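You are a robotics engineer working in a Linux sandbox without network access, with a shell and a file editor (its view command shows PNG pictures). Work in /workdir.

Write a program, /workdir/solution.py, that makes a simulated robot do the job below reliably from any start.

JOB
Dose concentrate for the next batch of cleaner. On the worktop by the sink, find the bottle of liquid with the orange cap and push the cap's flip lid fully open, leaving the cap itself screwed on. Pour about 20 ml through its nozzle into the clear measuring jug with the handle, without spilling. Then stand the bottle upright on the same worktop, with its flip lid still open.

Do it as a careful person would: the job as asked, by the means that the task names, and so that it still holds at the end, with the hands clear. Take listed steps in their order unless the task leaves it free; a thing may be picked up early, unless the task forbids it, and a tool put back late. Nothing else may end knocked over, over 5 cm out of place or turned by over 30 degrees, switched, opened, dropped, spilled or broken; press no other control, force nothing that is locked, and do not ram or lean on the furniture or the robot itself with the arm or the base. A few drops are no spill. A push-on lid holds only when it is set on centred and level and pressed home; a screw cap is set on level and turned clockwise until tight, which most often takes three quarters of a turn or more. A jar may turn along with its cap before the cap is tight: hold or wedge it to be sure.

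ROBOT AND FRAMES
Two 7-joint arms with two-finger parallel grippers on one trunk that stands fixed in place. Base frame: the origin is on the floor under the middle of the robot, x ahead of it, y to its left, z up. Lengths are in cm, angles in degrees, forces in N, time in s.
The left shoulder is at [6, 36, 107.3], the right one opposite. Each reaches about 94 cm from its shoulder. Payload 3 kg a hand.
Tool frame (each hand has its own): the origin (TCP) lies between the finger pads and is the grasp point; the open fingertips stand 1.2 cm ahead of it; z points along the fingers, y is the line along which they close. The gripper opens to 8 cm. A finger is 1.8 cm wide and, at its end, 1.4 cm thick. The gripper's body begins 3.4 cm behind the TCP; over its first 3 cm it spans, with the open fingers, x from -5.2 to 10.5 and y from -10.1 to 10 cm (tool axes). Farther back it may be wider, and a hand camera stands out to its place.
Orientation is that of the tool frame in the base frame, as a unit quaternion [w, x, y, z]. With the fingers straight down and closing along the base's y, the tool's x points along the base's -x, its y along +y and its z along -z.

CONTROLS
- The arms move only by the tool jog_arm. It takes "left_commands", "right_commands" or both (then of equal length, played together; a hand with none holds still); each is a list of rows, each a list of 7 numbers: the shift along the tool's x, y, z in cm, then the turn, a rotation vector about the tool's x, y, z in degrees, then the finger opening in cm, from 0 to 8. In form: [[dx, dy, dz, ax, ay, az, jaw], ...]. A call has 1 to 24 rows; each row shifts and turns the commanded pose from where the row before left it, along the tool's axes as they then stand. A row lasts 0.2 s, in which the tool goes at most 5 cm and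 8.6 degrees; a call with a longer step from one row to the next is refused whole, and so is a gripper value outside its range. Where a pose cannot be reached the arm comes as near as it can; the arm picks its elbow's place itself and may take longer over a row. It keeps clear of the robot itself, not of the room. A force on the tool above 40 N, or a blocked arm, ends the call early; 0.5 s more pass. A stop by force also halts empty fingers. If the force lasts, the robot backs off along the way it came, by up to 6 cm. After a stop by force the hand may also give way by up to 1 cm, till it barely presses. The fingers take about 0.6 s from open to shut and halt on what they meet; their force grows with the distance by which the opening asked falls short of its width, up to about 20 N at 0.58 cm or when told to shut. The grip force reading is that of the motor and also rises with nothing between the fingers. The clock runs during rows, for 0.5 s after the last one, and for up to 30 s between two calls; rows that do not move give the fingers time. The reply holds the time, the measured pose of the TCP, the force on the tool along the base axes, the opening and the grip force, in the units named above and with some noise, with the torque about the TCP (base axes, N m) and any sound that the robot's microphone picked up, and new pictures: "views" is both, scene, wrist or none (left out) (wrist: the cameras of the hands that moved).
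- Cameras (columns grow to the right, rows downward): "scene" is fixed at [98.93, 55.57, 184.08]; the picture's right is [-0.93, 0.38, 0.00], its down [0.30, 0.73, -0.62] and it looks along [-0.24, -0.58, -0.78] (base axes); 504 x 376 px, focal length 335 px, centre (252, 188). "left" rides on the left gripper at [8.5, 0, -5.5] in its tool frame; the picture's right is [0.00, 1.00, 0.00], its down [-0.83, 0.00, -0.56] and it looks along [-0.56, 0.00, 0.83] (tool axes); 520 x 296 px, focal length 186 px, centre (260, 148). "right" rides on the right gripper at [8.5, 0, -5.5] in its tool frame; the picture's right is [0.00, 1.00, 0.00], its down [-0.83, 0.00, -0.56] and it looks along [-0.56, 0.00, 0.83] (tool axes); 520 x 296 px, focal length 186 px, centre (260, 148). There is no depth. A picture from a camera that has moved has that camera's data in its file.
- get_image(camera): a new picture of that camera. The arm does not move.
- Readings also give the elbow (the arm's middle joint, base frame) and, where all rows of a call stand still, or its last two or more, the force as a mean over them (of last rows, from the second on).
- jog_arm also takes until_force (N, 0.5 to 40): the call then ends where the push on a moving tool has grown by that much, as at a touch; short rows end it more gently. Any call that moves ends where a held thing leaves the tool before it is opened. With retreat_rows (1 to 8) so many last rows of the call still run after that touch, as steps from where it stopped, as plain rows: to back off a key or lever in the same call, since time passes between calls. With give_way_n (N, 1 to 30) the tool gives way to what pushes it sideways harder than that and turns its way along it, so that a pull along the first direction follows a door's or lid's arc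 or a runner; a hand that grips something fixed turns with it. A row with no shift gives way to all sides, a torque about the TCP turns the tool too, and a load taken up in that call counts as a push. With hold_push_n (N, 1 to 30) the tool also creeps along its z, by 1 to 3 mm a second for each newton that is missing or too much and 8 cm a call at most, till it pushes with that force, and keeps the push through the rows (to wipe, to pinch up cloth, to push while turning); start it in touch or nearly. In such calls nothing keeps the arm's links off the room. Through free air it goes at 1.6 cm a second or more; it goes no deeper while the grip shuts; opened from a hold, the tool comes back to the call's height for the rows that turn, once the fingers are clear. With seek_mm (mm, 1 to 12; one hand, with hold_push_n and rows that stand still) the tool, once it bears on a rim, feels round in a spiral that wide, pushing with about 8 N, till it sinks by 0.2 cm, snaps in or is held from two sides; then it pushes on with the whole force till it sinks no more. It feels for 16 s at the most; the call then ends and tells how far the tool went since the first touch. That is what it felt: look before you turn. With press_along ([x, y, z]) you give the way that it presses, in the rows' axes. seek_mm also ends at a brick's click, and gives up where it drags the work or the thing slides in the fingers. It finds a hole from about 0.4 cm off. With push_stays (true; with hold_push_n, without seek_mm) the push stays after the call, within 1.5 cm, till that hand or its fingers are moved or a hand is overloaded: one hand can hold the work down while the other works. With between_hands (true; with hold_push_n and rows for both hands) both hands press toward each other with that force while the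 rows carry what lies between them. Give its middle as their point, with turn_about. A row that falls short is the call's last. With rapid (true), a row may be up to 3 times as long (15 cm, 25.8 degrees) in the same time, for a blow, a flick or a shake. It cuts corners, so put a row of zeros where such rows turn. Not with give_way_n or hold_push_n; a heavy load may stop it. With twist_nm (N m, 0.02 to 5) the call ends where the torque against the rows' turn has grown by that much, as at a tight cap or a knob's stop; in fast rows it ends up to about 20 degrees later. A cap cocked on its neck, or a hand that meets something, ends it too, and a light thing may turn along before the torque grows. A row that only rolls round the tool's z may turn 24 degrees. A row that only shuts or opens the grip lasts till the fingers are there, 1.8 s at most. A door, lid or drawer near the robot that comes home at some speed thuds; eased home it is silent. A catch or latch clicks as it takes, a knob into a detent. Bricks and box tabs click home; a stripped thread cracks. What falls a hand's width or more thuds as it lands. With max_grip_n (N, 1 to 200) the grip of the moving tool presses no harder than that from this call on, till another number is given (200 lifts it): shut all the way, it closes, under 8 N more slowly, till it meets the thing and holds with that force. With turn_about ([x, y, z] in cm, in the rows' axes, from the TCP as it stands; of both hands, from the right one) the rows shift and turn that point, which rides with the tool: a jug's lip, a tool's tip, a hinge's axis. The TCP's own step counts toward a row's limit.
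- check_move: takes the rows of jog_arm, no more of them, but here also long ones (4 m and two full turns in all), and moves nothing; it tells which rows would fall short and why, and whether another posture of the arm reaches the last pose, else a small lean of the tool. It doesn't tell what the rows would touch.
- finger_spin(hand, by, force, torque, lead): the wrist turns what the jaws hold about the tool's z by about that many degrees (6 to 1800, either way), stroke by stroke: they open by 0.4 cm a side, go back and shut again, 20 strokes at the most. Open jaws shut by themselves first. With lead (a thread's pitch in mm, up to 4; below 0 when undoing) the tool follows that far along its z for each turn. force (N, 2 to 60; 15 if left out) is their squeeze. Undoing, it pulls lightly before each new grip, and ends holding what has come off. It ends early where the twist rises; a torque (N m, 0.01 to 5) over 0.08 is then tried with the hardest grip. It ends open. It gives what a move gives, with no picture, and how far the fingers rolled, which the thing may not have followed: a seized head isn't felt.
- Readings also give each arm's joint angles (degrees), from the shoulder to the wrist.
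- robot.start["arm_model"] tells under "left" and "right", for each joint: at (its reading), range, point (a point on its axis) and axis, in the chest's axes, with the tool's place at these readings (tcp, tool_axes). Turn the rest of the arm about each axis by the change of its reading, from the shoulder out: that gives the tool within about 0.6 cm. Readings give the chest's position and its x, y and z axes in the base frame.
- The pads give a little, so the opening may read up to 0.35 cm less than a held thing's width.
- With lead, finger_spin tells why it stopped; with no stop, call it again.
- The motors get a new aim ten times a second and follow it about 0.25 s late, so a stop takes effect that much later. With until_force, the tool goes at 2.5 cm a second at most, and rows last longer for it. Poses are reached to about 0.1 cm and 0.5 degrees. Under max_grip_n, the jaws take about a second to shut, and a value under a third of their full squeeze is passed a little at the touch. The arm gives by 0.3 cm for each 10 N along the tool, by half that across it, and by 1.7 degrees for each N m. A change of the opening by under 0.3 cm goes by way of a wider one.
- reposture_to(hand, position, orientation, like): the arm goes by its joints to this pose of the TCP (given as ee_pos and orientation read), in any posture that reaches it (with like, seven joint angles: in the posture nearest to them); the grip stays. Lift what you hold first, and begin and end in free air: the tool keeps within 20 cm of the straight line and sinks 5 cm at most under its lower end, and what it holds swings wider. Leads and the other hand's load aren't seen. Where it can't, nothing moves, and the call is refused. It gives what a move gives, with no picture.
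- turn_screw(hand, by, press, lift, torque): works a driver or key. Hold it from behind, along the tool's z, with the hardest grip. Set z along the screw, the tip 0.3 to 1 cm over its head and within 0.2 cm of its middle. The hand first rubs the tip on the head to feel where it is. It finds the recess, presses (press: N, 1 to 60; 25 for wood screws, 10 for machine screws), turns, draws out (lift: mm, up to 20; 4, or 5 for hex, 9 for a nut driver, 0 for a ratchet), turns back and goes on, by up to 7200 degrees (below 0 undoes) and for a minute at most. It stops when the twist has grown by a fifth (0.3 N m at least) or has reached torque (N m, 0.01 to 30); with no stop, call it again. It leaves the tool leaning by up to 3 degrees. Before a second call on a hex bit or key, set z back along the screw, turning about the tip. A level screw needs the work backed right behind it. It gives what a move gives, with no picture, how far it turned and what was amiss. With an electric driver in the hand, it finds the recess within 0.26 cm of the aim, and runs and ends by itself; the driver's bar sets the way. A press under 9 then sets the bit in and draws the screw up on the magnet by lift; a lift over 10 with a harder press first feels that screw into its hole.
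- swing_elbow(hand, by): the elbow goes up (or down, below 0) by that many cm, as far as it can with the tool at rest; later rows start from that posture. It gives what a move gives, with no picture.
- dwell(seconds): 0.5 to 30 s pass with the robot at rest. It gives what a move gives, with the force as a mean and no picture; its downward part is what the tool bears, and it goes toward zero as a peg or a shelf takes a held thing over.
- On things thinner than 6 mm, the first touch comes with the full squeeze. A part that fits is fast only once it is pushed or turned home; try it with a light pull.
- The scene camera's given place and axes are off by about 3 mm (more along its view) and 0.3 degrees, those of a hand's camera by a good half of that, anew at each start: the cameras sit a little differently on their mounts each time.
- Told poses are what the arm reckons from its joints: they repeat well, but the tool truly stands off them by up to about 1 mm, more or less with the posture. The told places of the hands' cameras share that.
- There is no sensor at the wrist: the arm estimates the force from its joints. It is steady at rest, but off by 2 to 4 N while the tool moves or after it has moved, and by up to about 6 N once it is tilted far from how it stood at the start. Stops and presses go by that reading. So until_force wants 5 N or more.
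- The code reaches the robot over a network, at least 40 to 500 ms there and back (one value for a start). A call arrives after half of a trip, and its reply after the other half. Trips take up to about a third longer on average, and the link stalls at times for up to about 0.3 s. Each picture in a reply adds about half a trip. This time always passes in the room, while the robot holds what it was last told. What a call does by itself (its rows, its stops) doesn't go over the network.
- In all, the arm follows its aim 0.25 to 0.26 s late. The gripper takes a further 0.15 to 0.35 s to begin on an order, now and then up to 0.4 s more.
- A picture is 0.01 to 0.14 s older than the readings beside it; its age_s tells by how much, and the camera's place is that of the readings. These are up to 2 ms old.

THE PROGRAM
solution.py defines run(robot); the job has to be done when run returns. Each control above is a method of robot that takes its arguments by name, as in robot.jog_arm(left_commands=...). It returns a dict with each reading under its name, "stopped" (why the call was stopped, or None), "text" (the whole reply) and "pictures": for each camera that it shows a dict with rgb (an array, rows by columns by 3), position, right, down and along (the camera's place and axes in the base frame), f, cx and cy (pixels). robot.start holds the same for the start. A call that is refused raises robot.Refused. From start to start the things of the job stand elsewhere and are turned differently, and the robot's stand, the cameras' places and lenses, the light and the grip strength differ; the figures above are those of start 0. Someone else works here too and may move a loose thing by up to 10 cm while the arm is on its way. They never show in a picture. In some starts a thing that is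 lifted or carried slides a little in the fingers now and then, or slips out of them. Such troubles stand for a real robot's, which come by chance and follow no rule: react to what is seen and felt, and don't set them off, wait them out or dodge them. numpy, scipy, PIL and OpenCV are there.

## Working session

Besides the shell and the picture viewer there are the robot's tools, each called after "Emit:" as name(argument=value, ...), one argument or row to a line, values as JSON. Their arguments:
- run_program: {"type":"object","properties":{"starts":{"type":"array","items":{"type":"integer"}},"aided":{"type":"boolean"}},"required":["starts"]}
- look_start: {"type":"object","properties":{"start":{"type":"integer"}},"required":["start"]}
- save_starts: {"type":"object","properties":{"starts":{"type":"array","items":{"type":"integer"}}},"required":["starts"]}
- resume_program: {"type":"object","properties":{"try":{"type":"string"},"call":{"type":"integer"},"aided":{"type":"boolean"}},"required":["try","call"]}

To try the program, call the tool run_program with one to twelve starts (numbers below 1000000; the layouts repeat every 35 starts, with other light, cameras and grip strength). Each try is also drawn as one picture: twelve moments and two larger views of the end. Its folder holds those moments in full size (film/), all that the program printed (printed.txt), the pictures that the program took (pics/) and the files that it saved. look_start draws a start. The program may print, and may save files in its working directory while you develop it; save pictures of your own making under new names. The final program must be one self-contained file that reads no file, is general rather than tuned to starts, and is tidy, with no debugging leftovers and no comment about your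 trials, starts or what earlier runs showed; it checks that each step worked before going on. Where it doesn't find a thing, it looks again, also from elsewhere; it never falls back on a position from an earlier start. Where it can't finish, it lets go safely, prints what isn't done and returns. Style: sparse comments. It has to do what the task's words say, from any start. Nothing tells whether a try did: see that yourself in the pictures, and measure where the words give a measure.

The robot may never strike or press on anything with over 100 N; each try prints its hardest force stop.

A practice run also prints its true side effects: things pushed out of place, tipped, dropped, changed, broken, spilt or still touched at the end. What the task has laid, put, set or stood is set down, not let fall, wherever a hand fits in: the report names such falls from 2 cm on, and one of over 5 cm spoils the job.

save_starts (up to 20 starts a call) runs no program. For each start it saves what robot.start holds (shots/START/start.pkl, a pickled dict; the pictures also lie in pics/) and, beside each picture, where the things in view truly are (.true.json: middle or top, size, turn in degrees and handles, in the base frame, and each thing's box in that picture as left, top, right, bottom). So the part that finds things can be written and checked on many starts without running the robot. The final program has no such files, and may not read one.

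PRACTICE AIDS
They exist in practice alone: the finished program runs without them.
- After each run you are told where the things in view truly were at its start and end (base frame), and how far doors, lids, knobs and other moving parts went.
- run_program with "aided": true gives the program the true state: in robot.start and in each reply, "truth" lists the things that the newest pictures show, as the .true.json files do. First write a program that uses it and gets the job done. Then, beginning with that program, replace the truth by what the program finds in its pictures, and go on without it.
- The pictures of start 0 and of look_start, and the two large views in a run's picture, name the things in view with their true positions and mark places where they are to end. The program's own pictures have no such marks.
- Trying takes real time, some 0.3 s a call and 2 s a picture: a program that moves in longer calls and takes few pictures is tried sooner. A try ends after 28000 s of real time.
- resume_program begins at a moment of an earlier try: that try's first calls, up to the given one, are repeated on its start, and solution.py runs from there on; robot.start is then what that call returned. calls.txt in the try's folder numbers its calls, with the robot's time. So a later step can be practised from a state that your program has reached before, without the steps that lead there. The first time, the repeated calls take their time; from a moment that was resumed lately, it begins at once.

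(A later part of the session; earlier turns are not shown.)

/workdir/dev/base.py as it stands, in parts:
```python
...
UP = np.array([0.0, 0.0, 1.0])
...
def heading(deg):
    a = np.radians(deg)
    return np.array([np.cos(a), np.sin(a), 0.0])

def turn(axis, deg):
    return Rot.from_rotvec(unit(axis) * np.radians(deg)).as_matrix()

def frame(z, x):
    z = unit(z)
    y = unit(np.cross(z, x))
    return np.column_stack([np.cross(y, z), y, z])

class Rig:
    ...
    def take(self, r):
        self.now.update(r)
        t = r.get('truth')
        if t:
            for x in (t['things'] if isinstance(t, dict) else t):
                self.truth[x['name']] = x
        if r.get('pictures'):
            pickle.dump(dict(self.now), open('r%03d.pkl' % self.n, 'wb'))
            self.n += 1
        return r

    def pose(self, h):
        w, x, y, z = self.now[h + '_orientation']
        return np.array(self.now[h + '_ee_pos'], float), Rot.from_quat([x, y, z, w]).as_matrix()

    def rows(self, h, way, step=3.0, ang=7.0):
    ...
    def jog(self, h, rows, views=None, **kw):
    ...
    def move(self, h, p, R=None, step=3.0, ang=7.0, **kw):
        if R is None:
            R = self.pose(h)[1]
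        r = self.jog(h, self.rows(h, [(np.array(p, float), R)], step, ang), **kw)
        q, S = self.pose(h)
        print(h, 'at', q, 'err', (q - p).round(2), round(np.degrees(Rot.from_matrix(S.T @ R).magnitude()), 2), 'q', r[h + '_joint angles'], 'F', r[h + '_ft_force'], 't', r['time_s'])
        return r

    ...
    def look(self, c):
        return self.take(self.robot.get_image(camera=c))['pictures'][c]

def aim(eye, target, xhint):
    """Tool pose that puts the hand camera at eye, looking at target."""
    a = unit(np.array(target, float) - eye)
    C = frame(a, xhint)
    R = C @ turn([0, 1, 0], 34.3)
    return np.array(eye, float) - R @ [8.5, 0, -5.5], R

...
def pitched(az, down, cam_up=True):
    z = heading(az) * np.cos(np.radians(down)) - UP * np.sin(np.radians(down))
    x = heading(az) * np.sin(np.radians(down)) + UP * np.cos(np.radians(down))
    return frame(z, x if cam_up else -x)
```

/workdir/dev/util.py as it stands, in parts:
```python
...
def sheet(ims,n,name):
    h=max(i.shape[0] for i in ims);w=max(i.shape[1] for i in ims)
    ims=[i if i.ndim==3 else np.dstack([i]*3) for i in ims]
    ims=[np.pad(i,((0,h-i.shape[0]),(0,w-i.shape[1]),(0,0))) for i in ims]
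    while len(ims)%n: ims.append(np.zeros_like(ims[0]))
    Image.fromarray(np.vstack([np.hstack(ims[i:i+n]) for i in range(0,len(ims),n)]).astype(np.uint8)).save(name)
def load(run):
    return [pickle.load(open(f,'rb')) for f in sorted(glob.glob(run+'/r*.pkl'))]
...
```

```bash
cd /workdir/dev; head -32 ../runs/006_start0/printed.txt | cut -c1-250; cat ../runs/006_start0/calls.txt | tail -30; python3 -c "
from util import *
rs=load('../runs/006_start0')
ps=[p['rgb'] for r in rs for p in r['pictures'].values()]
sheet(ps[-20:],4,'../pics/m.png')
"
```

```text
left at [ 71.78 -15.64 109.02] err [-0.1  -0.01  0.2 ] 0.55 q [30.0, 40.6, 11.4, 67.2, -4.1, 43.1, -6.4] F [-3.1, 0.2, 3.9] t 59.2
   tip -3.48 1.63 lid 150.0 [71.4, -15.2, 106.8] tilt 1 FR [-1.0, 2.7, -1.4] []
left at [ 71.85 -15.76 108.93] err [-0.12 -0.04  0.36] 0.89 q [29.8, 41.0, 11.6, 66.7, -3.7, 43.2, -6.5] F [-6.4, 0.4, 9.8] t 60.3
   tip -3.61 1.54 lid 150.0 [71.5, -15.2, 106.8] tilt 1 FR [1.7, 3.0, -0.5] []
left at [ 71.92 -15.93 108.84] err [-0.13 -0.13  0.53] 0.93 q [30.0, 41.3, 11.5, 66.5, -3.8, 42.9, -6.1] F [-10.1, 2.6, 16.5] t 61.7
   tip -3.79 1.46 lid 150.0 [71.6, -15.3, 106.8] tilt 1 FR [4.1, 1.7, 0.1] []
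left at [ 70.32 -13.84 112.22] err [ 0.24 -0.01 -1.17] 2.51 q [30.5, 34.0, 9.9, 73.0, -5.8, 43.9, -4.1] F [-2.5, 0.2, 0.0] t 63.0
   tip -1.17 4.82 lid 150.0 [71.3, -15.0, 106.8] tilt 1 FR [-4.8, 3.9, 0.7] []
left at [ 69.71  23.71 120.29] err [ 0.1   0.   -0.06] 0.5 q [-1.3, 2.2, 8.0, 105.0, 26.7, 51.2, -54.4] F [-1.1, -1.4, 1.0] t 66.3
right at [ 69.86 -14.64 118.51] err [-0.04  0.03 -0.09] 0.09 q [-61.0, 56.4, 95.9, 107.3, 143.1, 4.9, -19.2] F [-4.0, 4.5, -3.8] t 68.2
{'name': 'flip lid of the concentrate bottle', 'centre': [72.3, -15.9, 125.0], 'handles': [[73.0, -16.7, 125.9]], 'moves': 'turns', 'axis': [0.71, 0.7, -0.01], 'pivot': [71.3, -15.0, 124.8], 'now': 150.0, 'shut_open': [0.0, 150.0]}
right at [ 89.92  -7.2  117.68] err [-0.01  0.01  0.07] 0.14 q [37.4, 50.3, -30.0, 51.9, 164.2, 9.7, 8.3] F [-3.0, 4.4, -2.4] t 70.8
right at [ 89.71  -6.57 115.47] err [ 0.29 -0.78  3.37] 17.36 q [56.5, 67.8, -69.6, 58.4, 163.6, 17.2, 33.5] F [-1.8, 6.4, -3.0] t 72.2
left at [ 77.63  15.68 115.36] err [ 0.02 -0.03  0.01] 0.27 q [4.5, 20.1, 10.0, 89.1, 20.1, 45.9, -45.4] F [0.6, 0.4, 0.9] t 73.8
right at [ 89.75  -6.56 115.09] err [ 0.16 -0.3   3.92] 25.03 q [56.6, 68.5, -70.2, 58.4, 163.4, 17.3, 32.3] F [-1.6, 4.3, -2.4] t 74.7
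70 {'name': 'concentrate bottle', 'centre': [90.8, -7.4, 113.9], 'size': [6.4, 6.4, 15.6], 'yaw': -161.0, 'tilt': 45, 'foot_top_z': [106.1, 121.7]} {'name': 'measuring jug', 'centre': [88.2, 0.6, 98.2], 'size': [17.3, 12.0, 14.5], 'yaw': -166.0, 'til
right at [ 89.79  -6.32 113.33] err [0.1  0.23 1.01] 6.98 q [55.5, 67.1, -66.1, 58.4, 163.5, 17.2, 0.1] F [-2.6, 3.5, -3.0] t 76.7
80 {'name': 'concentrate bottle', 'centre': [91.0, -7.5, 112.8], 'size': [6.4, 6.4, 15.6], 'yaw': -160.0, 'tilt': 73, 'foot_top_z': [107.5, 118.2]} {'name': 'measuring jug', 'centre': [88.2, 0.6, 98.2], 'size': [17.3, 12.0, 14.5], 'yaw': -166.0, 'til
right at [ 89.83  -6.49 113.57] err [0.1  0.16 0.07] 5.97 q [55.8, 67.3, -67.1, 59.0, 163.7, 18.0, -10.3] F [-2.7, 4.9, -2.8] t 78.1
90 {'name': 'concentrate bottle', 'centre': [91.0, -7.7, 113.4], 'size': [6.4, 6.4, 15.6], 'yaw': -160.0, 'tilt': 84, 'foot_top_z': [109.4, 117.4]} {'name': 'measuring jug', 'centre': [88.2, 0.6, 98.2], 'size': [17.3, 12.0, 14.5], 'yaw': -166.0, 'til
right at [ 89.85  -6.58 114.11] err [ 0.16 -0.03 -0.57] 8.99 q [56.3, 68.9, -69.6, 58.5, 163.2, 17.6, -13.9] F [-1.7, 4.8, -3.5] t 79.3
100 {'name': 'concentrate bottle', 'centre': [91.1, -7.8, 114.1], 'size': [6.4, 6.4, 15.6], 'yaw': -160.0, 'tilt': 91, 'foot_top_z': [110.7, 117.5]} {'name': 'measuring jug', 'centre': [88.2, 0.6, 98.2], 'size': [17.3, 12.0, 14.5], 'yaw': -166.0, 'ti
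right at [ 89.61  -6.23 115.83] err [0.02 0.03 0.  ] 0.26 q [57.7, 70.7, -74.1, 58.5, 163.3, 17.7, -28.4] F [-2.3, 4.1, -3.8] t 80.8
110 {'name': 'concentrate bottle', 'centre': [90.7, -7.3, 116.5], 'size': [6.4, 6.4, 15.6], 'yaw': -160.0, 'tilt': 110, 'foot_top_z': [110.7, 122.2]} {'name': 'measuring jug', 'centre': [88.2, 0.6, 98.2], 'size': [17.3, 12.0, 14.5], 'yaw': -166.0, 't
right at [ 89.37  -5.83 116.94] err [-0.05 -0.04  0.04] 0.58 q [58.7, 73.1, -78.3, 58.1, 163.1, 17.2, -33.9] F [-2.0, 5.4, -4.2] t 82.2
120 {'name': 'concentrate bottle', 'centre': [90.5, -6.8, 117.8], 'size': [6.4, 6.4, 15.6], 'yaw': -160.0, 'tilt': 121, 'foot_top_z': [111.0, 124.6]} {'name': 'measuring jug', 'centre': [88.2, 0.6, 98.2], 'size': [17.3, 12.0, 14.5], 'yaw': -166.0, 't
time_s: 82.2
left_ee_pos: [77.61, 15.62, 115.33]
left_orientation: [0.253, 0.387, 0.879, -0.113]
left_ft_force: [-0.3, 0.1, 0.3]
left_wrist_torque: [-0.18, -0.21, -0.12]
left_width: 0.0
45 57.8 s jog_arm
46 57.9 s get_image
47 59.2 s jog_arm
48 59.3 s get_image
49 60.3 s jog_arm
50 60.4 s get_image
51 61.7 s jog_arm
52 61.8 s get_image
53 63.0 s jog_arm
54 63.1 s get_image
55 66.3 s jog_arm
56 68.2 s jog_arm
57 70.8 s jog_arm
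58 72.2 s jog_arm
59 73.8 s jog_arm
60 74.7 s jog_arm
61 74.8 s get_image
62 76.7 s jog_arm
63 76.8 s get_image
64 78.1 s jog_arm
65 78.2 s get_image
66 79.3 s jog_arm
67 79.4 s get_image
68 80.8 s jog_arm
69 80.9 s get_image
70 82.2 s jog_arm
71 82.4 s get_image
72 83.6 s jog_arm
73 87.5 s jog_arm
74 87.7 s get_image
```

View /workdir/pics/m.png

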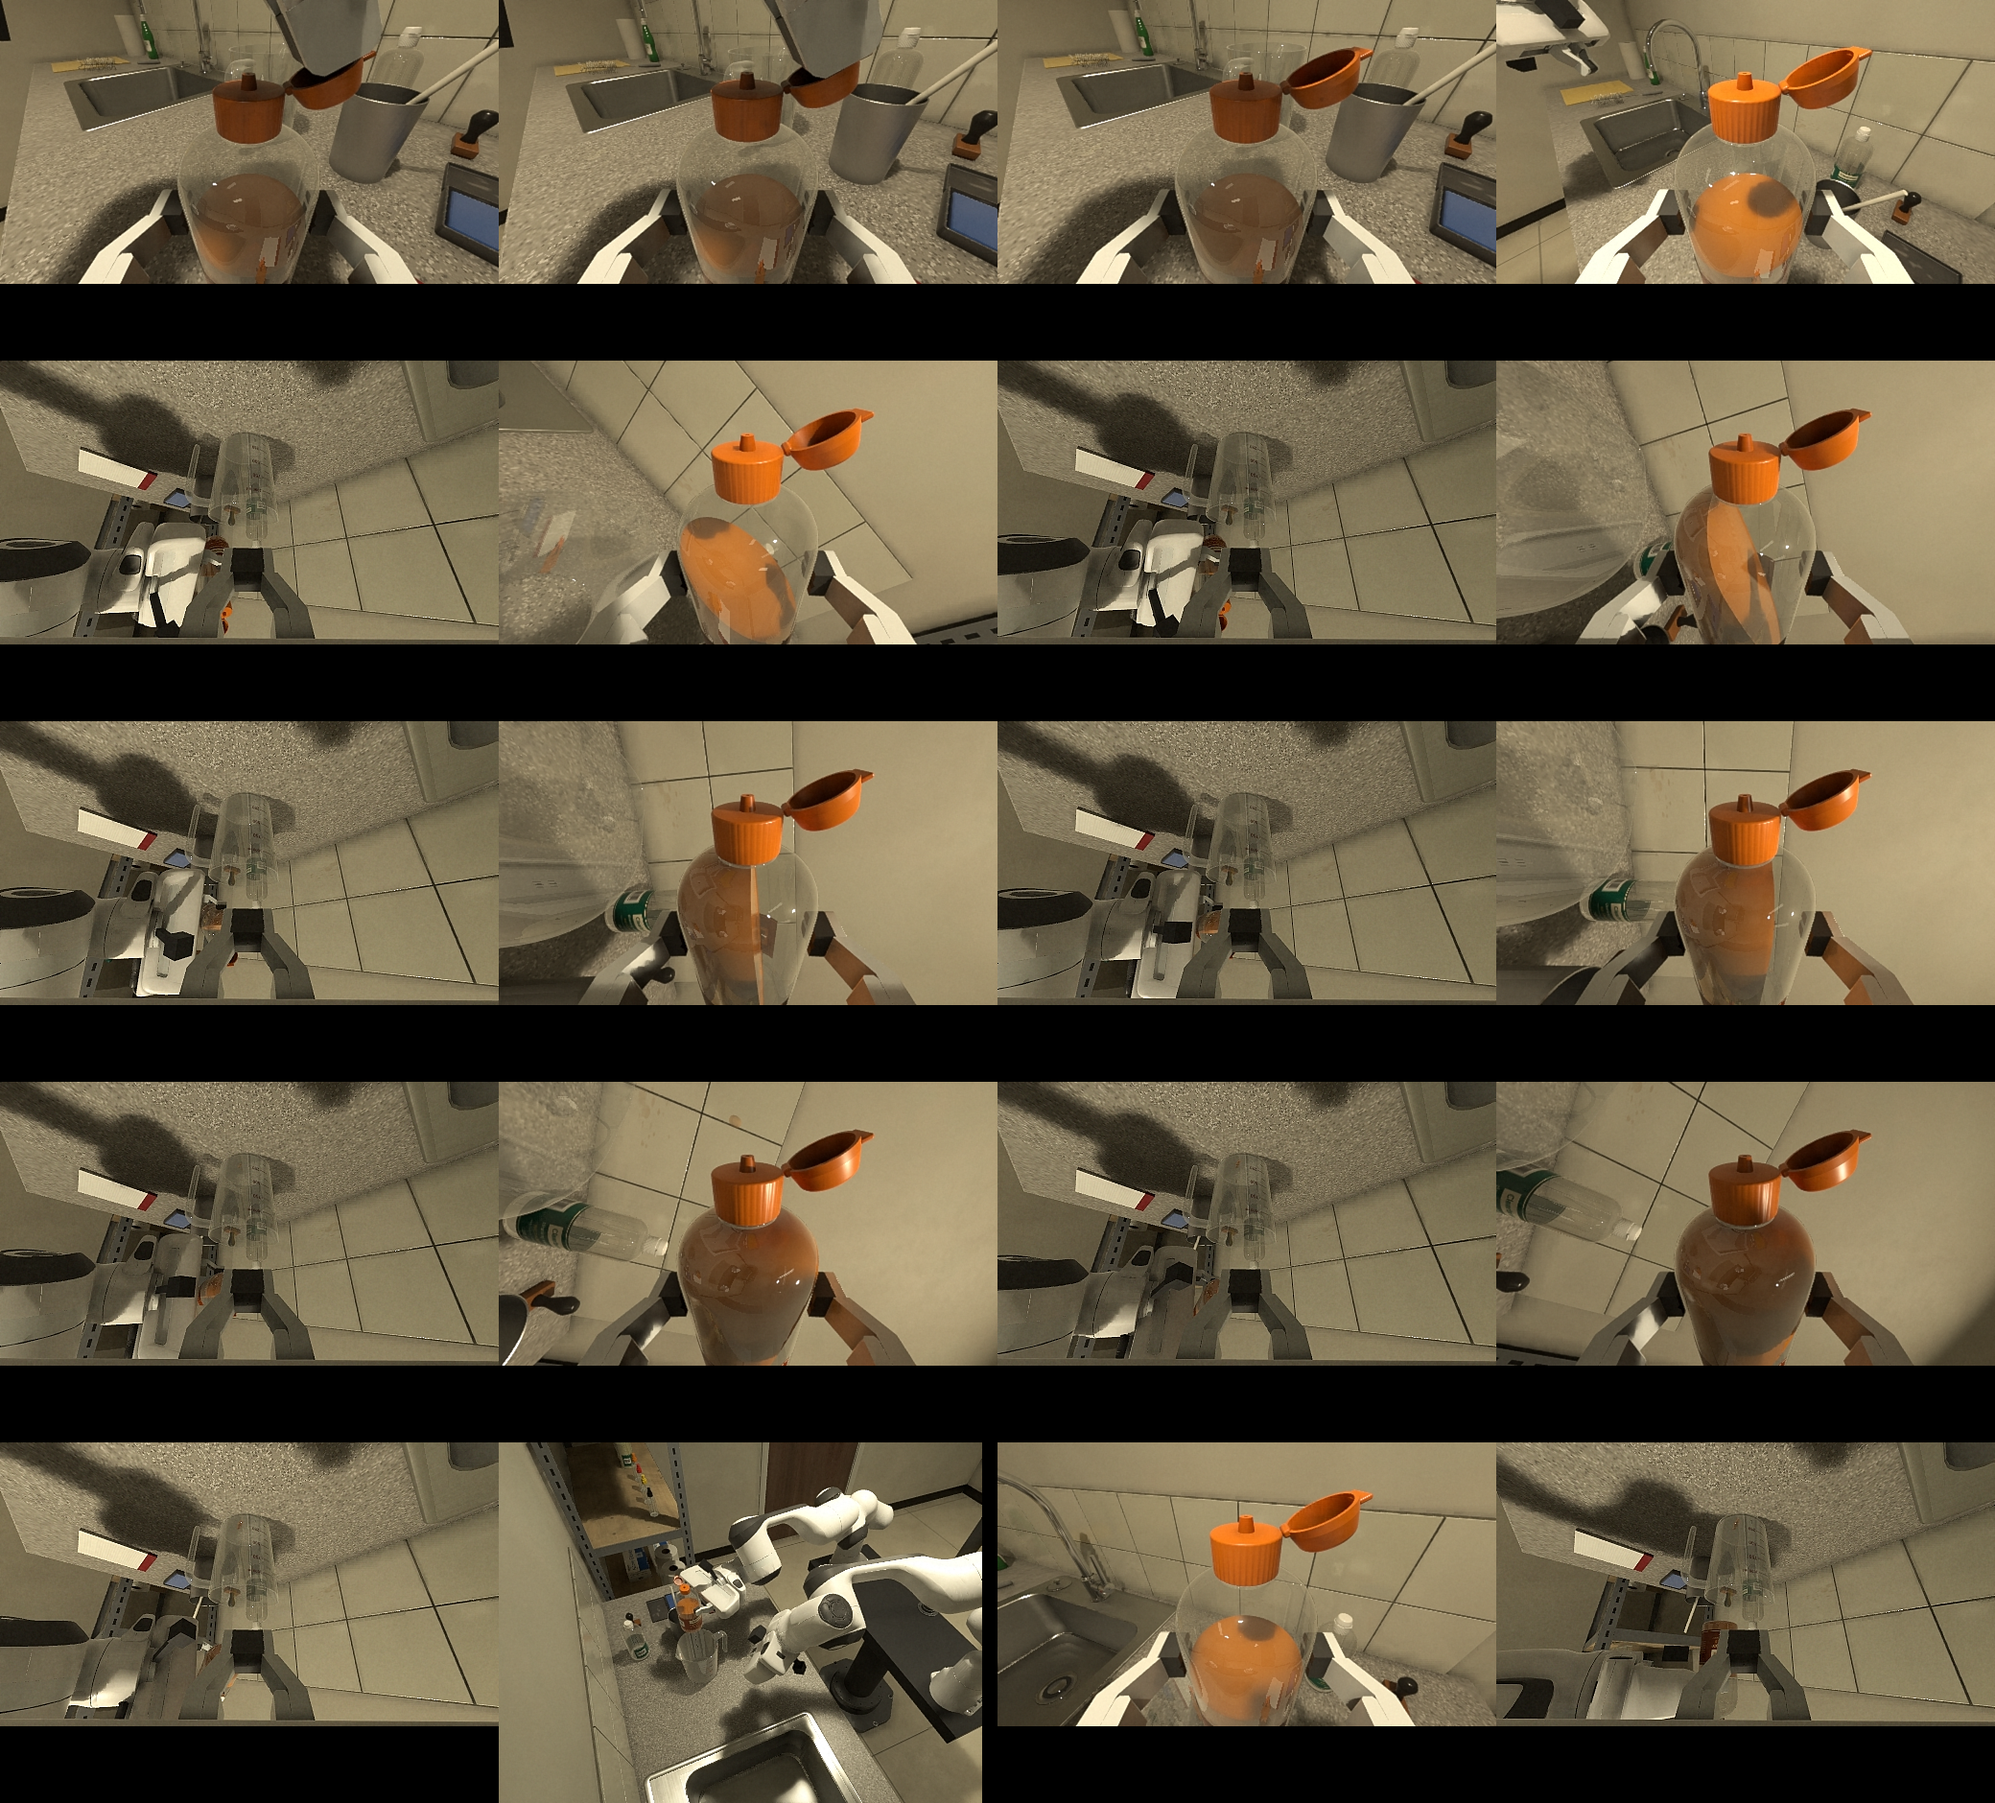

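```bash
cd /workdir; python3 - <<'E'
s=open('dev/base.py').read()
s=s.replace("""        self.now.update(r)
""","""        self.now.update(r)
        for l in r['text'].split('\\n'):
            if not l.startswith(('time_s', 'left_', 'right_', 'chest', 'taken', 'right joints allow', 'left joints allow')):
                print('   #', l)
""")
open('dev/base.py','w').write(s)
E
cat > dev/e6.py <<'E'

def run(robot):
    g = Rig(robot)
    J = np.array([90.8, 1.2, 105.5])
    a = 20
    N = J - 3 * heading(24) + 8 * UP
    def P(T):
        R = turn(heading(a), -T) @ frame(heading(a), UP)
        return N + max(0, 70 - T) * 0.17 * UP - R @ [6.8, 0, 0.7], R
    def tilt(T0, T1, **kw):
        r = g.jog('right', g.rows('right', [P(T) for T in np.linspace(T0, T1, int(abs(T1 - T0) / 5) + 1)[1:]]), **kw)
        print('tilt', np.degrees(np.arccos(g.pose('right')[1][2, 0])), r['time_s'], r['right_joint angles'])
    Q, S = aim(J + [-14, 16, 10], J + [0, 0, -6], -UP)
    tilt(120, 0, views='wrist')
    g.jaw['left'] = 8
    g.move('left', Q, S, views='wrist')
    g.look('right')
    for T, d in ((120, 10), (140, 10)):
        tilt(0, T)
        for i in range(2):
            r = g.take(robot.dwell(seconds=d / 2))
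            print(r['time_s'], r['right_ft_force'], r['right_wrist_torque'])
            g.look('right'); g.look('left')
        tilt(T, 0)
        g.take(robot.dwell(seconds=1))
        g.look('right'); g.look('left')
        print(g.truth['concentrate bottle'], g.truth['measuring jug'])
E
cat dev/base.py dev/e6.py > solution.py
```

```text
(no output)
```

Emit:
resume_program(
  try="006_start0",
  call=70,
  aided=true,
)

```text
start 0: the program ran to its end; ended at 136 s after 29 calls; force stops 1, the hardest at 46 N; side effects: concentrate bottle is still touched; picture: runs/007_start0/film.png
truly, at the start (base frame, cm): flip lid of the concentrate bottle middle [70.1, -14.5, 107.3], turned to -0.0 degrees (shut 0.0, open 150.0); concentrate bottle middle [70.1, -14.5, 98.8], turned 118.0 degrees; measuring jug middle [88.2, 0.6, 98.2], turned -166.0 degrees; right sink unit worktop top [85.8, -9.2, 91.0], turned -90.0 degrees; orange cap middle [70.1, -14.5, 106.3], turned 118.0 degrees; black spray head middle [86.6, -63.0, 117.3], turned -90.0 degrees; black-topped spray bottle middle [86.6, -63.0, 114.4], turned -90.0 degrees; batch pad middle [72.0, -26.0, 91.4], turned -90.0 degrees
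truly, at the end (base frame, cm): flip lid of the concentrate bottle middle [89.6, -1.0, 125.7], turned to 150.0 degrees (shut 0.0, open 150.0); concentrate bottle middle [88.8, 0.4, 117.2], turned -159.0 degrees; measuring jug middle [88.1, 1.5, 98.2], turned -171.0 degrees; right sink unit worktop top [85.8, -9.2, 91.0], turned -90.0 degrees; orange cap middle [88.6, 1.3, 124.7], turned -159.0 degrees; flip lid of the empty stock bottle middle [107.0, -13.3, 107.3], turned to -0.0 degrees (shut 0.0, open 150.0); white cap middle [107.0, -13.3, 106.3], turned -70.0 degrees; stirring paddle middle [91.0, -17.3, 100.1], turned 0.0 degrees; steel pot middle [91.0, -15.3, 96.5], turned 0.0 degrees; empty stock bottle middle [107.0, -13.3, 98.8], turned -70.0 degrees; ink pad middle [93.0, -30.0, 91.8], turned -90.0 degrees; batch pad middle [72.0, -26.0, 91.4], turned -90.0 degrees; rubber stamp middle [107.0, -26.0, 94.4], turned 0.0 degrees
truly, parts that move: flip lid of the concentrate bottle turns from 0 (shut) to 150 (open) degrees: -0 at the start, -0 to 150 on the way, 150 at the end; flip lid of the empty stock bottle turns from 0 (shut) to 150 (open) degrees: -0 at the start, -0 to -0 on the way, -0 at the end; tap spout turns from 0 (shut) to 60 (open) degrees: 0 at the start, 0 to 0 on the way, 0 at the end
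0.8, -0.1, 0.7] t 85.0
   # right hand out of reach, approached as far as the arm can: row 20 (row 20: joint 5 at its end (1 is at the shoulder); short by 0.7 cm and 4.0 degrees)
   # right hand out of reach, approached as far as the arm can: row 3 (row 3: joint 5 at its end (1 is at the shoulder); short by 0.5 cm and 5.0 degrees)
tilt 35.11960744652547 91.0 [61.6, 86.1, -91.6, 58.7, 163.8, 17.7, 69.0]
96.6 [-1.8, 5.1, -5.5] [0.34, -0.1, -0.53]
102.5 [-1.6, 4.7, -5.3] [0.31, -0.16, -0.49]
   # right hand out of reach, approached as far as the arm can: row 14 (row 14: joint 5 at its end (1 is at the shoulder); short by 0.3 cm and 2.0 degrees)
   # stops so far: 1, the hardest at 46 N
   # stopped in row 11 (left hand): the force on the tool passed its limit at 46 N (the readings are from after the stop) (hand on the other arm); the commanded pose is now the measured one
STOP stopped in row 11 (left hand): the force on the tool passed its limit at 46 N (the readings are from after the stop) (hand on the other arm); the commanded pose is now the measured one
tilt 61.36593461484774 109.4 [60.3, 79.1, -82.0, 52.8, 165.1, 13.3, 30.2]
   # stops so far: 1, the hardest at 46 N
{'name': 'concentrate bottle', 'centre': [89.1, -1.2, 113.9], 'size': [6.4, 6.4, 15.6], 'yaw': -159.0, 'tilt': 62, 'foot_top_z': [107.4, 120.4]} {'name': 'measuring jug', 'centre': [88.1, 1.5, 98.2], 'size': [17.3, 12.0, 14.5], 'yaw': -171.0, 'tilt': 0, 'foot_top_z': [91.0, 105.5], 'handles': [[80.1, 0.2, 99.0]]}
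   # right hand out of reach, approached as far as the arm can: row 1 (row 1: joint 5 at its end (1 is at the shoulder); short by 0.3 cm and 6.0 degrees)
   # stops so far: 1, the hardest at 46 N
   # stops so far: 1, the hardest at 46 N
tilt 121.1859192344863 115.1 [59.3, 82.4, -93.3, 51.5, 151.0, 15.8, -5.1]
   # stops so far: 1, the hardest at 46 N
120.7 [-3.8, 3.9, -3.5] [0.39, 0.13, -0.77]
   # stops so far: 1, the hardest at 46 N
126.6 [-3.5, 4.3, -3.3] [0.44, 0.14, -0.66]
   # stops so far: 1, the hardest at 46 N
   # stops so far: 1, the hardest at 46 N
tilt 6.580196776665273 134.4 [39.8, 61.7, -31.4, 31.5, 149.4, -3.0, 51.3]
   # stops so far: 1, the hardest at 46 N
{'name': 'concentrate bottle', 'centre': [88.8, 0.4, 117.2], 'size': [6.4, 6.4, 15.6], 'yaw': -159.0, 'tilt': 7, 'foot_top_z': [109.0, 125.4]} {'name': 'measuring jug', 'centre': [88.1, 1.5, 98.2], 'size': [17.3, 12.0, 14.5], 'yaw': -171.0, 'tilt': 0, 'foot_top_z': [91.0, 105.5], 'handles': [[80.1, 0.2, 99.0]]}
```

```bash
cd /workdir/dev; head -8 ../runs/007_start0/printed.txt | cut -c1-250; python3 -c "
from util import *
rs=load('../runs/007_start0')
ps=[p['rgb'] for r in rs for p in r['pictures'].values()]
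print(len(ps))
sheet([cv2.resize(p,None,fx=1.3,fy=1.3) for p in ps[:4]+ps[-8:]],3,'../pics/m.png')
"
```

```text
   # right hand out of reach, approached as far as the arm can: row 4 (row 4: joint 5 at its end (1 is at the shoulder); short by 0.8 cm and 5.0 degrees)
tilt 104.77197595790975 83.7 [57.4, 69.1, -71.7, 59.0, 164.1, 18.0, -26.7]
left at [ 83.2    9.83 112.99] err [-0.06  0.02 -0.03] 0.56 q [14.0, 47.9, 5.9, 42.8, 5.0, 73.7, -32.1] F [-0.8, -0.1, 0.7] t 85.0
   # right hand out of reach, approached as far as the arm can: row 20 (row 20: joint 5 at its end (1 is at the shoulder); short by 0.7 cm and 4.0 degrees)
   # right hand out of reach, approached as far as the arm can: row 3 (row 3: joint 5 at its end (1 is at the shoulder); short by 0.5 cm and 5.0 degrees)
tilt 35.11960744652547 91.0 [61.6, 86.1, -91.6, 58.7, 163.8, 17.7, 69.0]
96.6 [-1.8, 5.1, -5.5] [0.34, -0.1, -0.53]
102.5 [-1.6, 4.7, -5.3] [0.31, -0.16, -0.49]
16
```

View /workdir/pics/m.png

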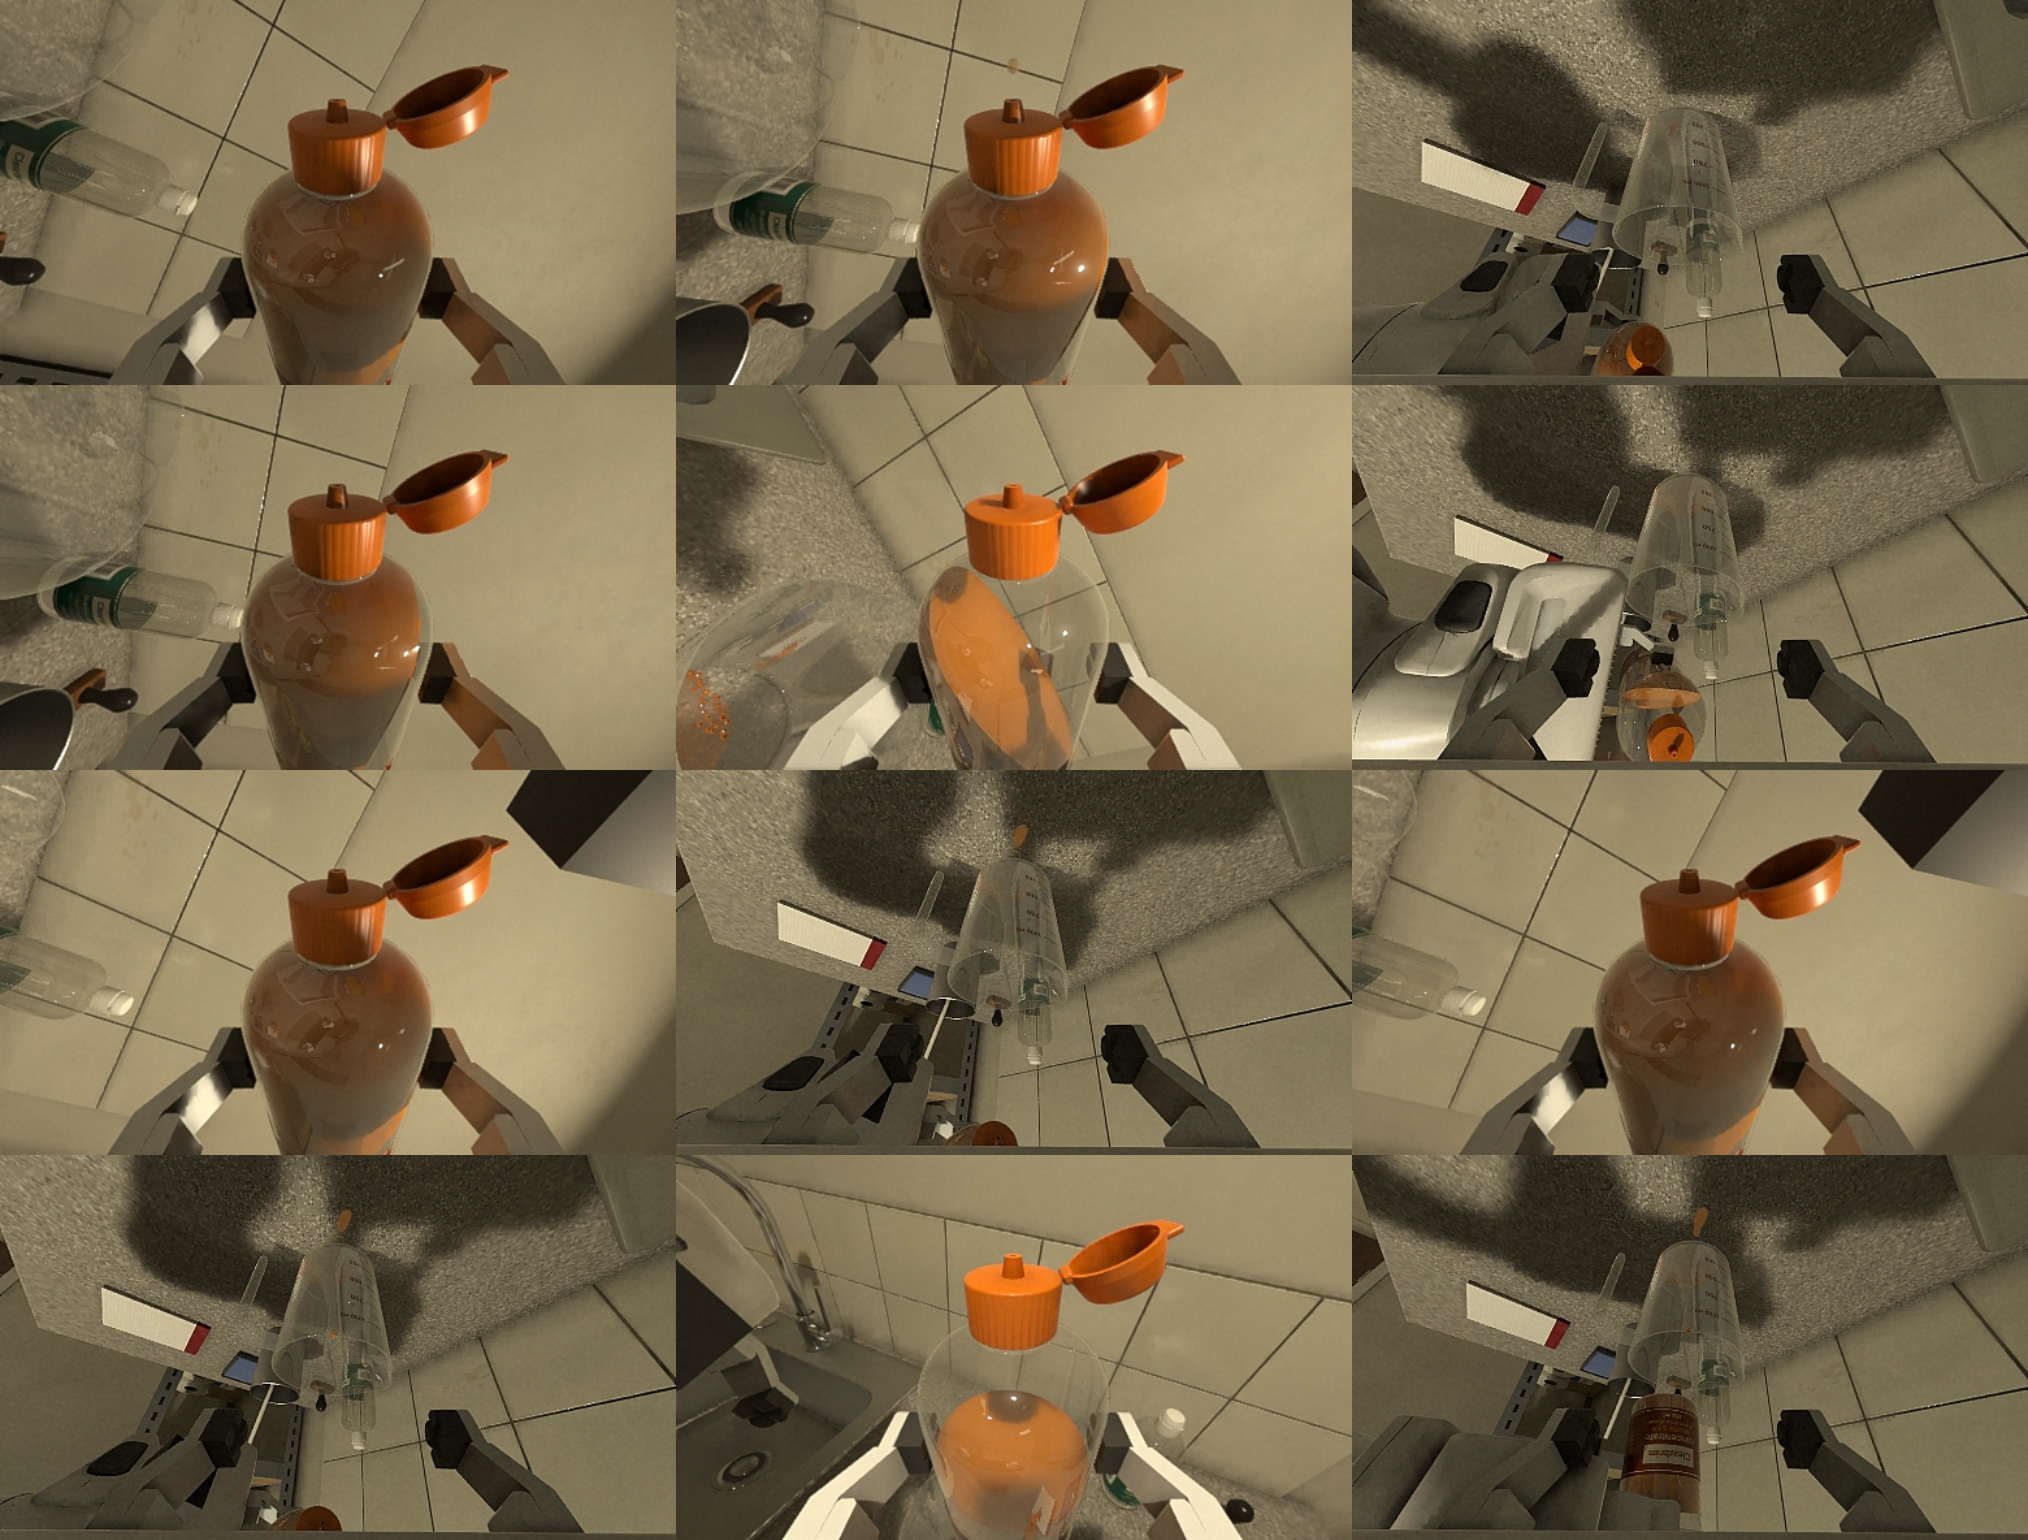

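```bash
cd /workdir; cat > dev/e7.py <<'E'

def run(robot):
    g = Rig(robot)
    def both(way):
        rows = {h: g.rows(h, [w], 4.5, 8) for h, w in way.items()}
        n = max(map(len, rows.values()))
        for h in rows:
            rows[h] += [[0, 0, 0, 0, 0, 0, 8]] * (n - len(rows[h]))
        r = g.take(robot.jog_arm(**{h + '_commands': v for h, v in rows.items()}, views='wrist'))
        print([(r[h + '_ee_pos'], r[h + '_joint angles']) for h in rows])
    D = pitched(0, 90, False)
    both({'left': (np.array([62, 22, 122.]), D), 'right': (np.array([62, -16, 122.]), D)})
    print(robot.check_move(right_commands=[[0, 0, 0, 0, 0, -170, 8], [0, 0, -10, 0, 0, 0, 8]]))
    print(robot.check_move(right_commands=[[0, 0, 0, 0, 0, 170, 8]]))
    roll = [[0, 0, 0, 0, 0, -20, 8]] * 9
    g.take(robot.jog_arm(left_commands=roll, right_commands=roll))
    both({'left': (np.array([66, 20, 128.]), pitched(-10, 35)), 'right': (np.array([66, -16, 128.]), pitched(10, 35))})
    both({'left': (np.array([80, 16, 126.]), pitched(-10, 45)), 'right': (np.array([80, -16, 126.]), pitched(10, 45))})
E
cat dev/base.py dev/e7.py > solution.py
```

```text
(no output)
```

Emit:
run_program(
  starts=[11,16],
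  aided=true,
)

```text
start 11: the program ran to its end; ended at 9 s after 6 calls; force stops 0; side effects: none; picture: runs/008_start11/film.png
truly, at the start (base frame, cm): flip lid of the concentrate bottle middle [76.7, -20.2, 107.3], turned to -0.0 degrees (shut 0.0, open 150.0); concentrate bottle middle [76.7, -20.2, 98.8], turned -23.0 degrees; measuring jug middle [67.0, -4.6, 98.2], turned 72.0 degrees; right sink unit worktop top [90.8, -14.2, 91.0], turned -90.0 degrees
truly, at the end (base frame, cm): flip lid of the concentrate bottle middle [76.7, -20.2, 107.3], turned to -0.0 degrees (shut 0.0, open 150.0); concentrate bottle middle [76.7, -20.2, 98.8], turned -23.0 degrees; measuring jug middle [67.0, -4.6, 98.2], turned 72.0 degrees; right sink unit worktop top [90.8, -14.2, 91.0], turned -90.0 degrees; orange cap middle [76.7, -20.2, 106.3], turned -23.0 degrees; batch pad middle [77.0, -31.0, 91.4], turned -90.0 degrees; stirring paddle middle [96.0, -13.5, 100.1], turned 0.0 degrees; steel pot middle [96.0, -11.5, 96.5], turned 0.0 degrees
truly, parts that move: flip lid of the concentrate bottle turns from 0 (shut) to 150 (open) degrees: -0 at the start, -0 to -0 on the way, -0 at the end
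.3, 108.8]}, {'name': 'steel pot', 'centre': [96.0, -11.5, 96.5], 'size': [7.8, 7.6, 11.0], 'yaw': 0.0, 'tilt': 0, 'foot_top_z': [91.0, 102.0]}], 'pictures': {}}
{'stopped': None, 'text': 'right hand would fall short: row 1 (row 1: joint 7 at its end (1 is at the shoulder); short by 0.0 cm and 31.0 degrees; another posture of the arm reaches the last pose)', 'right hand would fall short': 'row 1 (row 1: joint 7 at its end (1 is at the shoulder); short by 0.0 cm and 31.0 degrees; another posture of the arm reaches the last pose)', 'truth': [{'name': 'flip lid of the concentrate bottle', 'centre': [76.7, -20.2, 107.3], 'handles': [[76.2, -21.4, 107.0]], 'moves': 'turns', 'axis': [-0.92, 0.39, 0.0], 'pivot': [77.2, -19.0, 106.8], 'now': -0.0, 'shut_open': [0.0, 150.0]}, {'name': 'concentrate bottle', 'centre': [76.7, -20.2, 98.8], 'size': [6.4, 6.4, 15.6], 'yaw': -23.0, 'tilt': 0, 'foot_top_z': [91.0, 106.5]}, {'name': 'measuring jug', 'centre': [67.0, -4.6, 98.2], 'size': [17.3, 12.0, 14.5], 'yaw': 72.0, 'tilt': 0, 'foot_top_z': [91.0, 105.5], 'handles': [[69.5, 3.0, 99.0]]}, {'name': 'right sink unit worktop', 'top': [90.8, -14.2, 91.0], 'size': [64.7, 59.6], 'yaw': -90.0}, {'name': 'orange cap', 'centre': [76.7, -20.2, 106.3], 'size': [2.6, 2.6, 2.0], 'yaw': -23.0, 'tilt': 0, 'foot_top_z': [105.3, 107.3]}, {'name': 'batch pad', 'centre': [77.0, -31.0, 91.4], 'size': [10.5, 14.8, 0.8], 'yaw': -90.0, 'tilt': 0, 'foot_top_z': [91.0, 91.8]}, {'name': 'stirring paddle', 'centre': [96.0, -13.5, 100.1], 'size': [1.6, 0.7, 19.8], 'yaw': 0.0, 'tilt': 29, 'foot_top_z': [91.3, 108.8]}, {'name': 'steel pot', 'centre': [96.0, -11.5, 96.5], 'size': [7.8, 7.6, 11.0], 'yaw': 0.0, 'tilt': 0, 'foot_top_z': [91.0, 102.0]}], 'pictures': {}}
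   # left hand out of reach, approached as far as the arm can: row 8 (row 8: joint 7 at its end (1 is at the shoulder); short by 0.0 cm and 13.0 degrees)
   # left hand out of reach, approached as far as the arm can: row 1 (row 1: joint 7 at its end (1 is at the shoulder); short by 0.8 cm and 7.0 degrees)
[([62.01, 21.85, 122.05], [60.0, 86.3, -135.2, 86.8, 88.9, 134.8, 118.5]), ([62.47, -16.0, 122.79], [1.8, 2.9, 19.2, 93.6, -4.1, 77.3, -141.8])]
   # left hand out of reach, approached as far as the arm can: row 1 (row 1: joint 7 at its end (1 is at the shoulder); short by 2.8 cm and 7.0 degrees)
[([62.05, 21.9, 122.06], [60.0, 86.2, -135.1, 86.8, 88.9, 134.8, 118.6]), ([65.4, -16.07, 123.28], [1.8, 4.4, 19.0, 93.0, -6.8, 70.7, -145.5])]

start 16: the program ran to its end; ended at 12 s after 6 calls; force stops 0; side effects: none; picture: runs/008_start16/film.png
truly, at the start (base frame, cm): flip lid of the concentrate bottle middle [81.7, -18.7, 107.3], turned to -0.0 degrees (shut 0.0, open 150.0); concentrate bottle middle [81.7, -18.7, 98.8], turned -174.0 degrees; measuring jug middle [81.4, -1.7, 98.2], turned -75.0 degrees; right sink unit worktop top [85.8, -14.2, 91.0], turned -90.0 degrees; orange cap middle [81.7, -18.7, 106.3], turned -174.0 degrees; batch pad middle [72.0, -31.0, 91.4], turned -90.0 degrees
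truly, at the end (base frame, cm): flip lid of the concentrate bottle middle [81.7, -18.7, 107.3], turned to -0.0 degrees (shut 0.0, open 150.0); concentrate bottle middle [81.7, -18.7, 98.8], turned -174.0 degrees; measuring jug middle [81.4, -1.7, 98.2], turned -75.0 degrees; right sink unit worktop top [85.8, -14.2, 91.0], turned -90.0 degrees; orange cap middle [81.7, -18.7, 106.3], turned -174.0 degrees; stirring paddle middle [91.0, -19.9, 100.1], turned 0.0 degrees; batch pad middle [72.0, -31.0, 91.4], turned -90.0 degrees; steel pot middle [91.0, -17.9, 96.5], turned 0.0 degrees; flip lid of the empty stock bottle middle [107.0, -15.9, 107.3], turned to -0.0 degrees (shut 0.0, open 150.0); white cap middle [107.0, -15.9, 106.3], turned -70.0 degrees
truly, parts that move: flip lid of the concentrate bottle turns from 0 (shut) to 150 (open) degrees: -0 at the start, -0 to -0 on the way, -0 at the end; flip lid of the empty stock bottle turns from 0 (shut) to 150 (open) degrees: -0 at the start, -0 to -0 on the way, -0 at the end
08.8]}, {'name': 'steel pot', 'centre': [91.0, -17.9, 96.5], 'size': [7.8, 7.6, 11.0], 'yaw': 0.0, 'tilt': 0, 'foot_top_z': [91.0, 102.0]}], 'pictures': {}}
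{'stopped': None, 'text': 'right hand would fall short: row 1 (row 1: joint 7 at its end (1 is at the shoulder); short by 0.1 cm and 31.0 degrees; another posture of the arm reaches the last pose)', 'right hand would fall short': 'row 1 (row 1: joint 7 at its end (1 is at the shoulder); short by 0.1 cm and 31.0 degrees; another posture of the arm reaches the last pose)', 'truth': [{'name': 'flip lid of the concentrate bottle', 'centre': [81.7, -18.7, 107.3], 'handles': [[81.6, -17.4, 107.0]], 'moves': 'turns', 'axis': [0.99, 0.11, 0.0], 'pivot': [81.8, -20.0, 106.8], 'now': -0.0, 'shut_open': [0.0, 150.0]}, {'name': 'concentrate bottle', 'centre': [81.7, -18.7, 98.8], 'size': [6.4, 6.4, 15.6], 'yaw': -174.0, 'tilt': 0, 'foot_top_z': [91.0, 106.5]}, {'name': 'measuring jug', 'centre': [81.4, -1.7, 98.2], 'size': [17.3, 12.0, 14.5], 'yaw': -75.0, 'tilt': 0, 'foot_top_z': [91.0, 105.5], 'handles': [[83.5, -9.5, 99.0]]}, {'name': 'right sink unit worktop', 'top': [85.8, -14.2, 91.0], 'size': [64.7, 59.6], 'yaw': -90.0}, {'name': 'orange cap', 'centre': [81.7, -18.7, 106.3], 'size': [2.6, 2.6, 2.0], 'yaw': -174.0, 'tilt': 0, 'foot_top_z': [105.3, 107.3]}, {'name': 'batch pad', 'centre': [72.0, -31.0, 91.4], 'size': [10.5, 14.8, 0.8], 'yaw': -90.0, 'tilt': 0, 'foot_top_z': [91.0, 91.8]}, {'name': 'stirring paddle', 'centre': [91.0, -19.9, 100.1], 'size': [1.6, 0.7, 19.8], 'yaw': 0.0, 'tilt': 29, 'foot_top_z': [91.3, 108.8]}, {'name': 'steel pot', 'centre': [91.0, -17.9, 96.5], 'size': [7.8, 7.6, 11.0], 'yaw': 0.0, 'tilt': 0, 'foot_top_z': [91.0, 102.0]}], 'pictures': {}}
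   # left hand out of reach, approached as far as the arm can: row 8 (row 8: joint 7 at its end (1 is at the shoulder); short by 0.2 cm and 12.0 degrees)
   # left hand out of reach, approached as far as the arm can: row 1 (row 1: joint 7 at its end (1 is at the shoulder); short by 0.9 cm and 7.0 degrees)
[([61.9, 21.98, 121.94], [60.4, 85.9, -134.6, 86.6, 87.6, 134.5, 118.9]), ([62.42, -16.06, 122.77], [4.7, 2.9, 16.0, 93.7, -3.6, 77.4, -142.1])]
   # left hand out of reach, approached as far as the arm can: row 1 (row 1: joint 7 at its end (1 is at the shoulder); short by 2.7 cm and 7.0 degrees)
[([62.07, 22.02, 121.89], [58.3, 88.1, -137.1, 86.9, 91.2, 136.7, 119.0]), ([65.41, -15.93, 123.31], [4.7, 4.5, 16.0, 92.7, -6.3, 70.9, -145.9])]
```

```bash
cd /workdir; python3 - <<'E'
s=open('dev/e7.py').read()
s='\n'.join(l for l in s.split('\n') if 'check_move' not in l)
s=s.replace("left_commands=roll,","left_commands=[[0, 0, 0, 0, 0, 20, 8]] * 9,")
open('dev/e7.py','w').write(s)
E
cat dev/base.py dev/e7.py > solution.py
```

```text
(no output)
```

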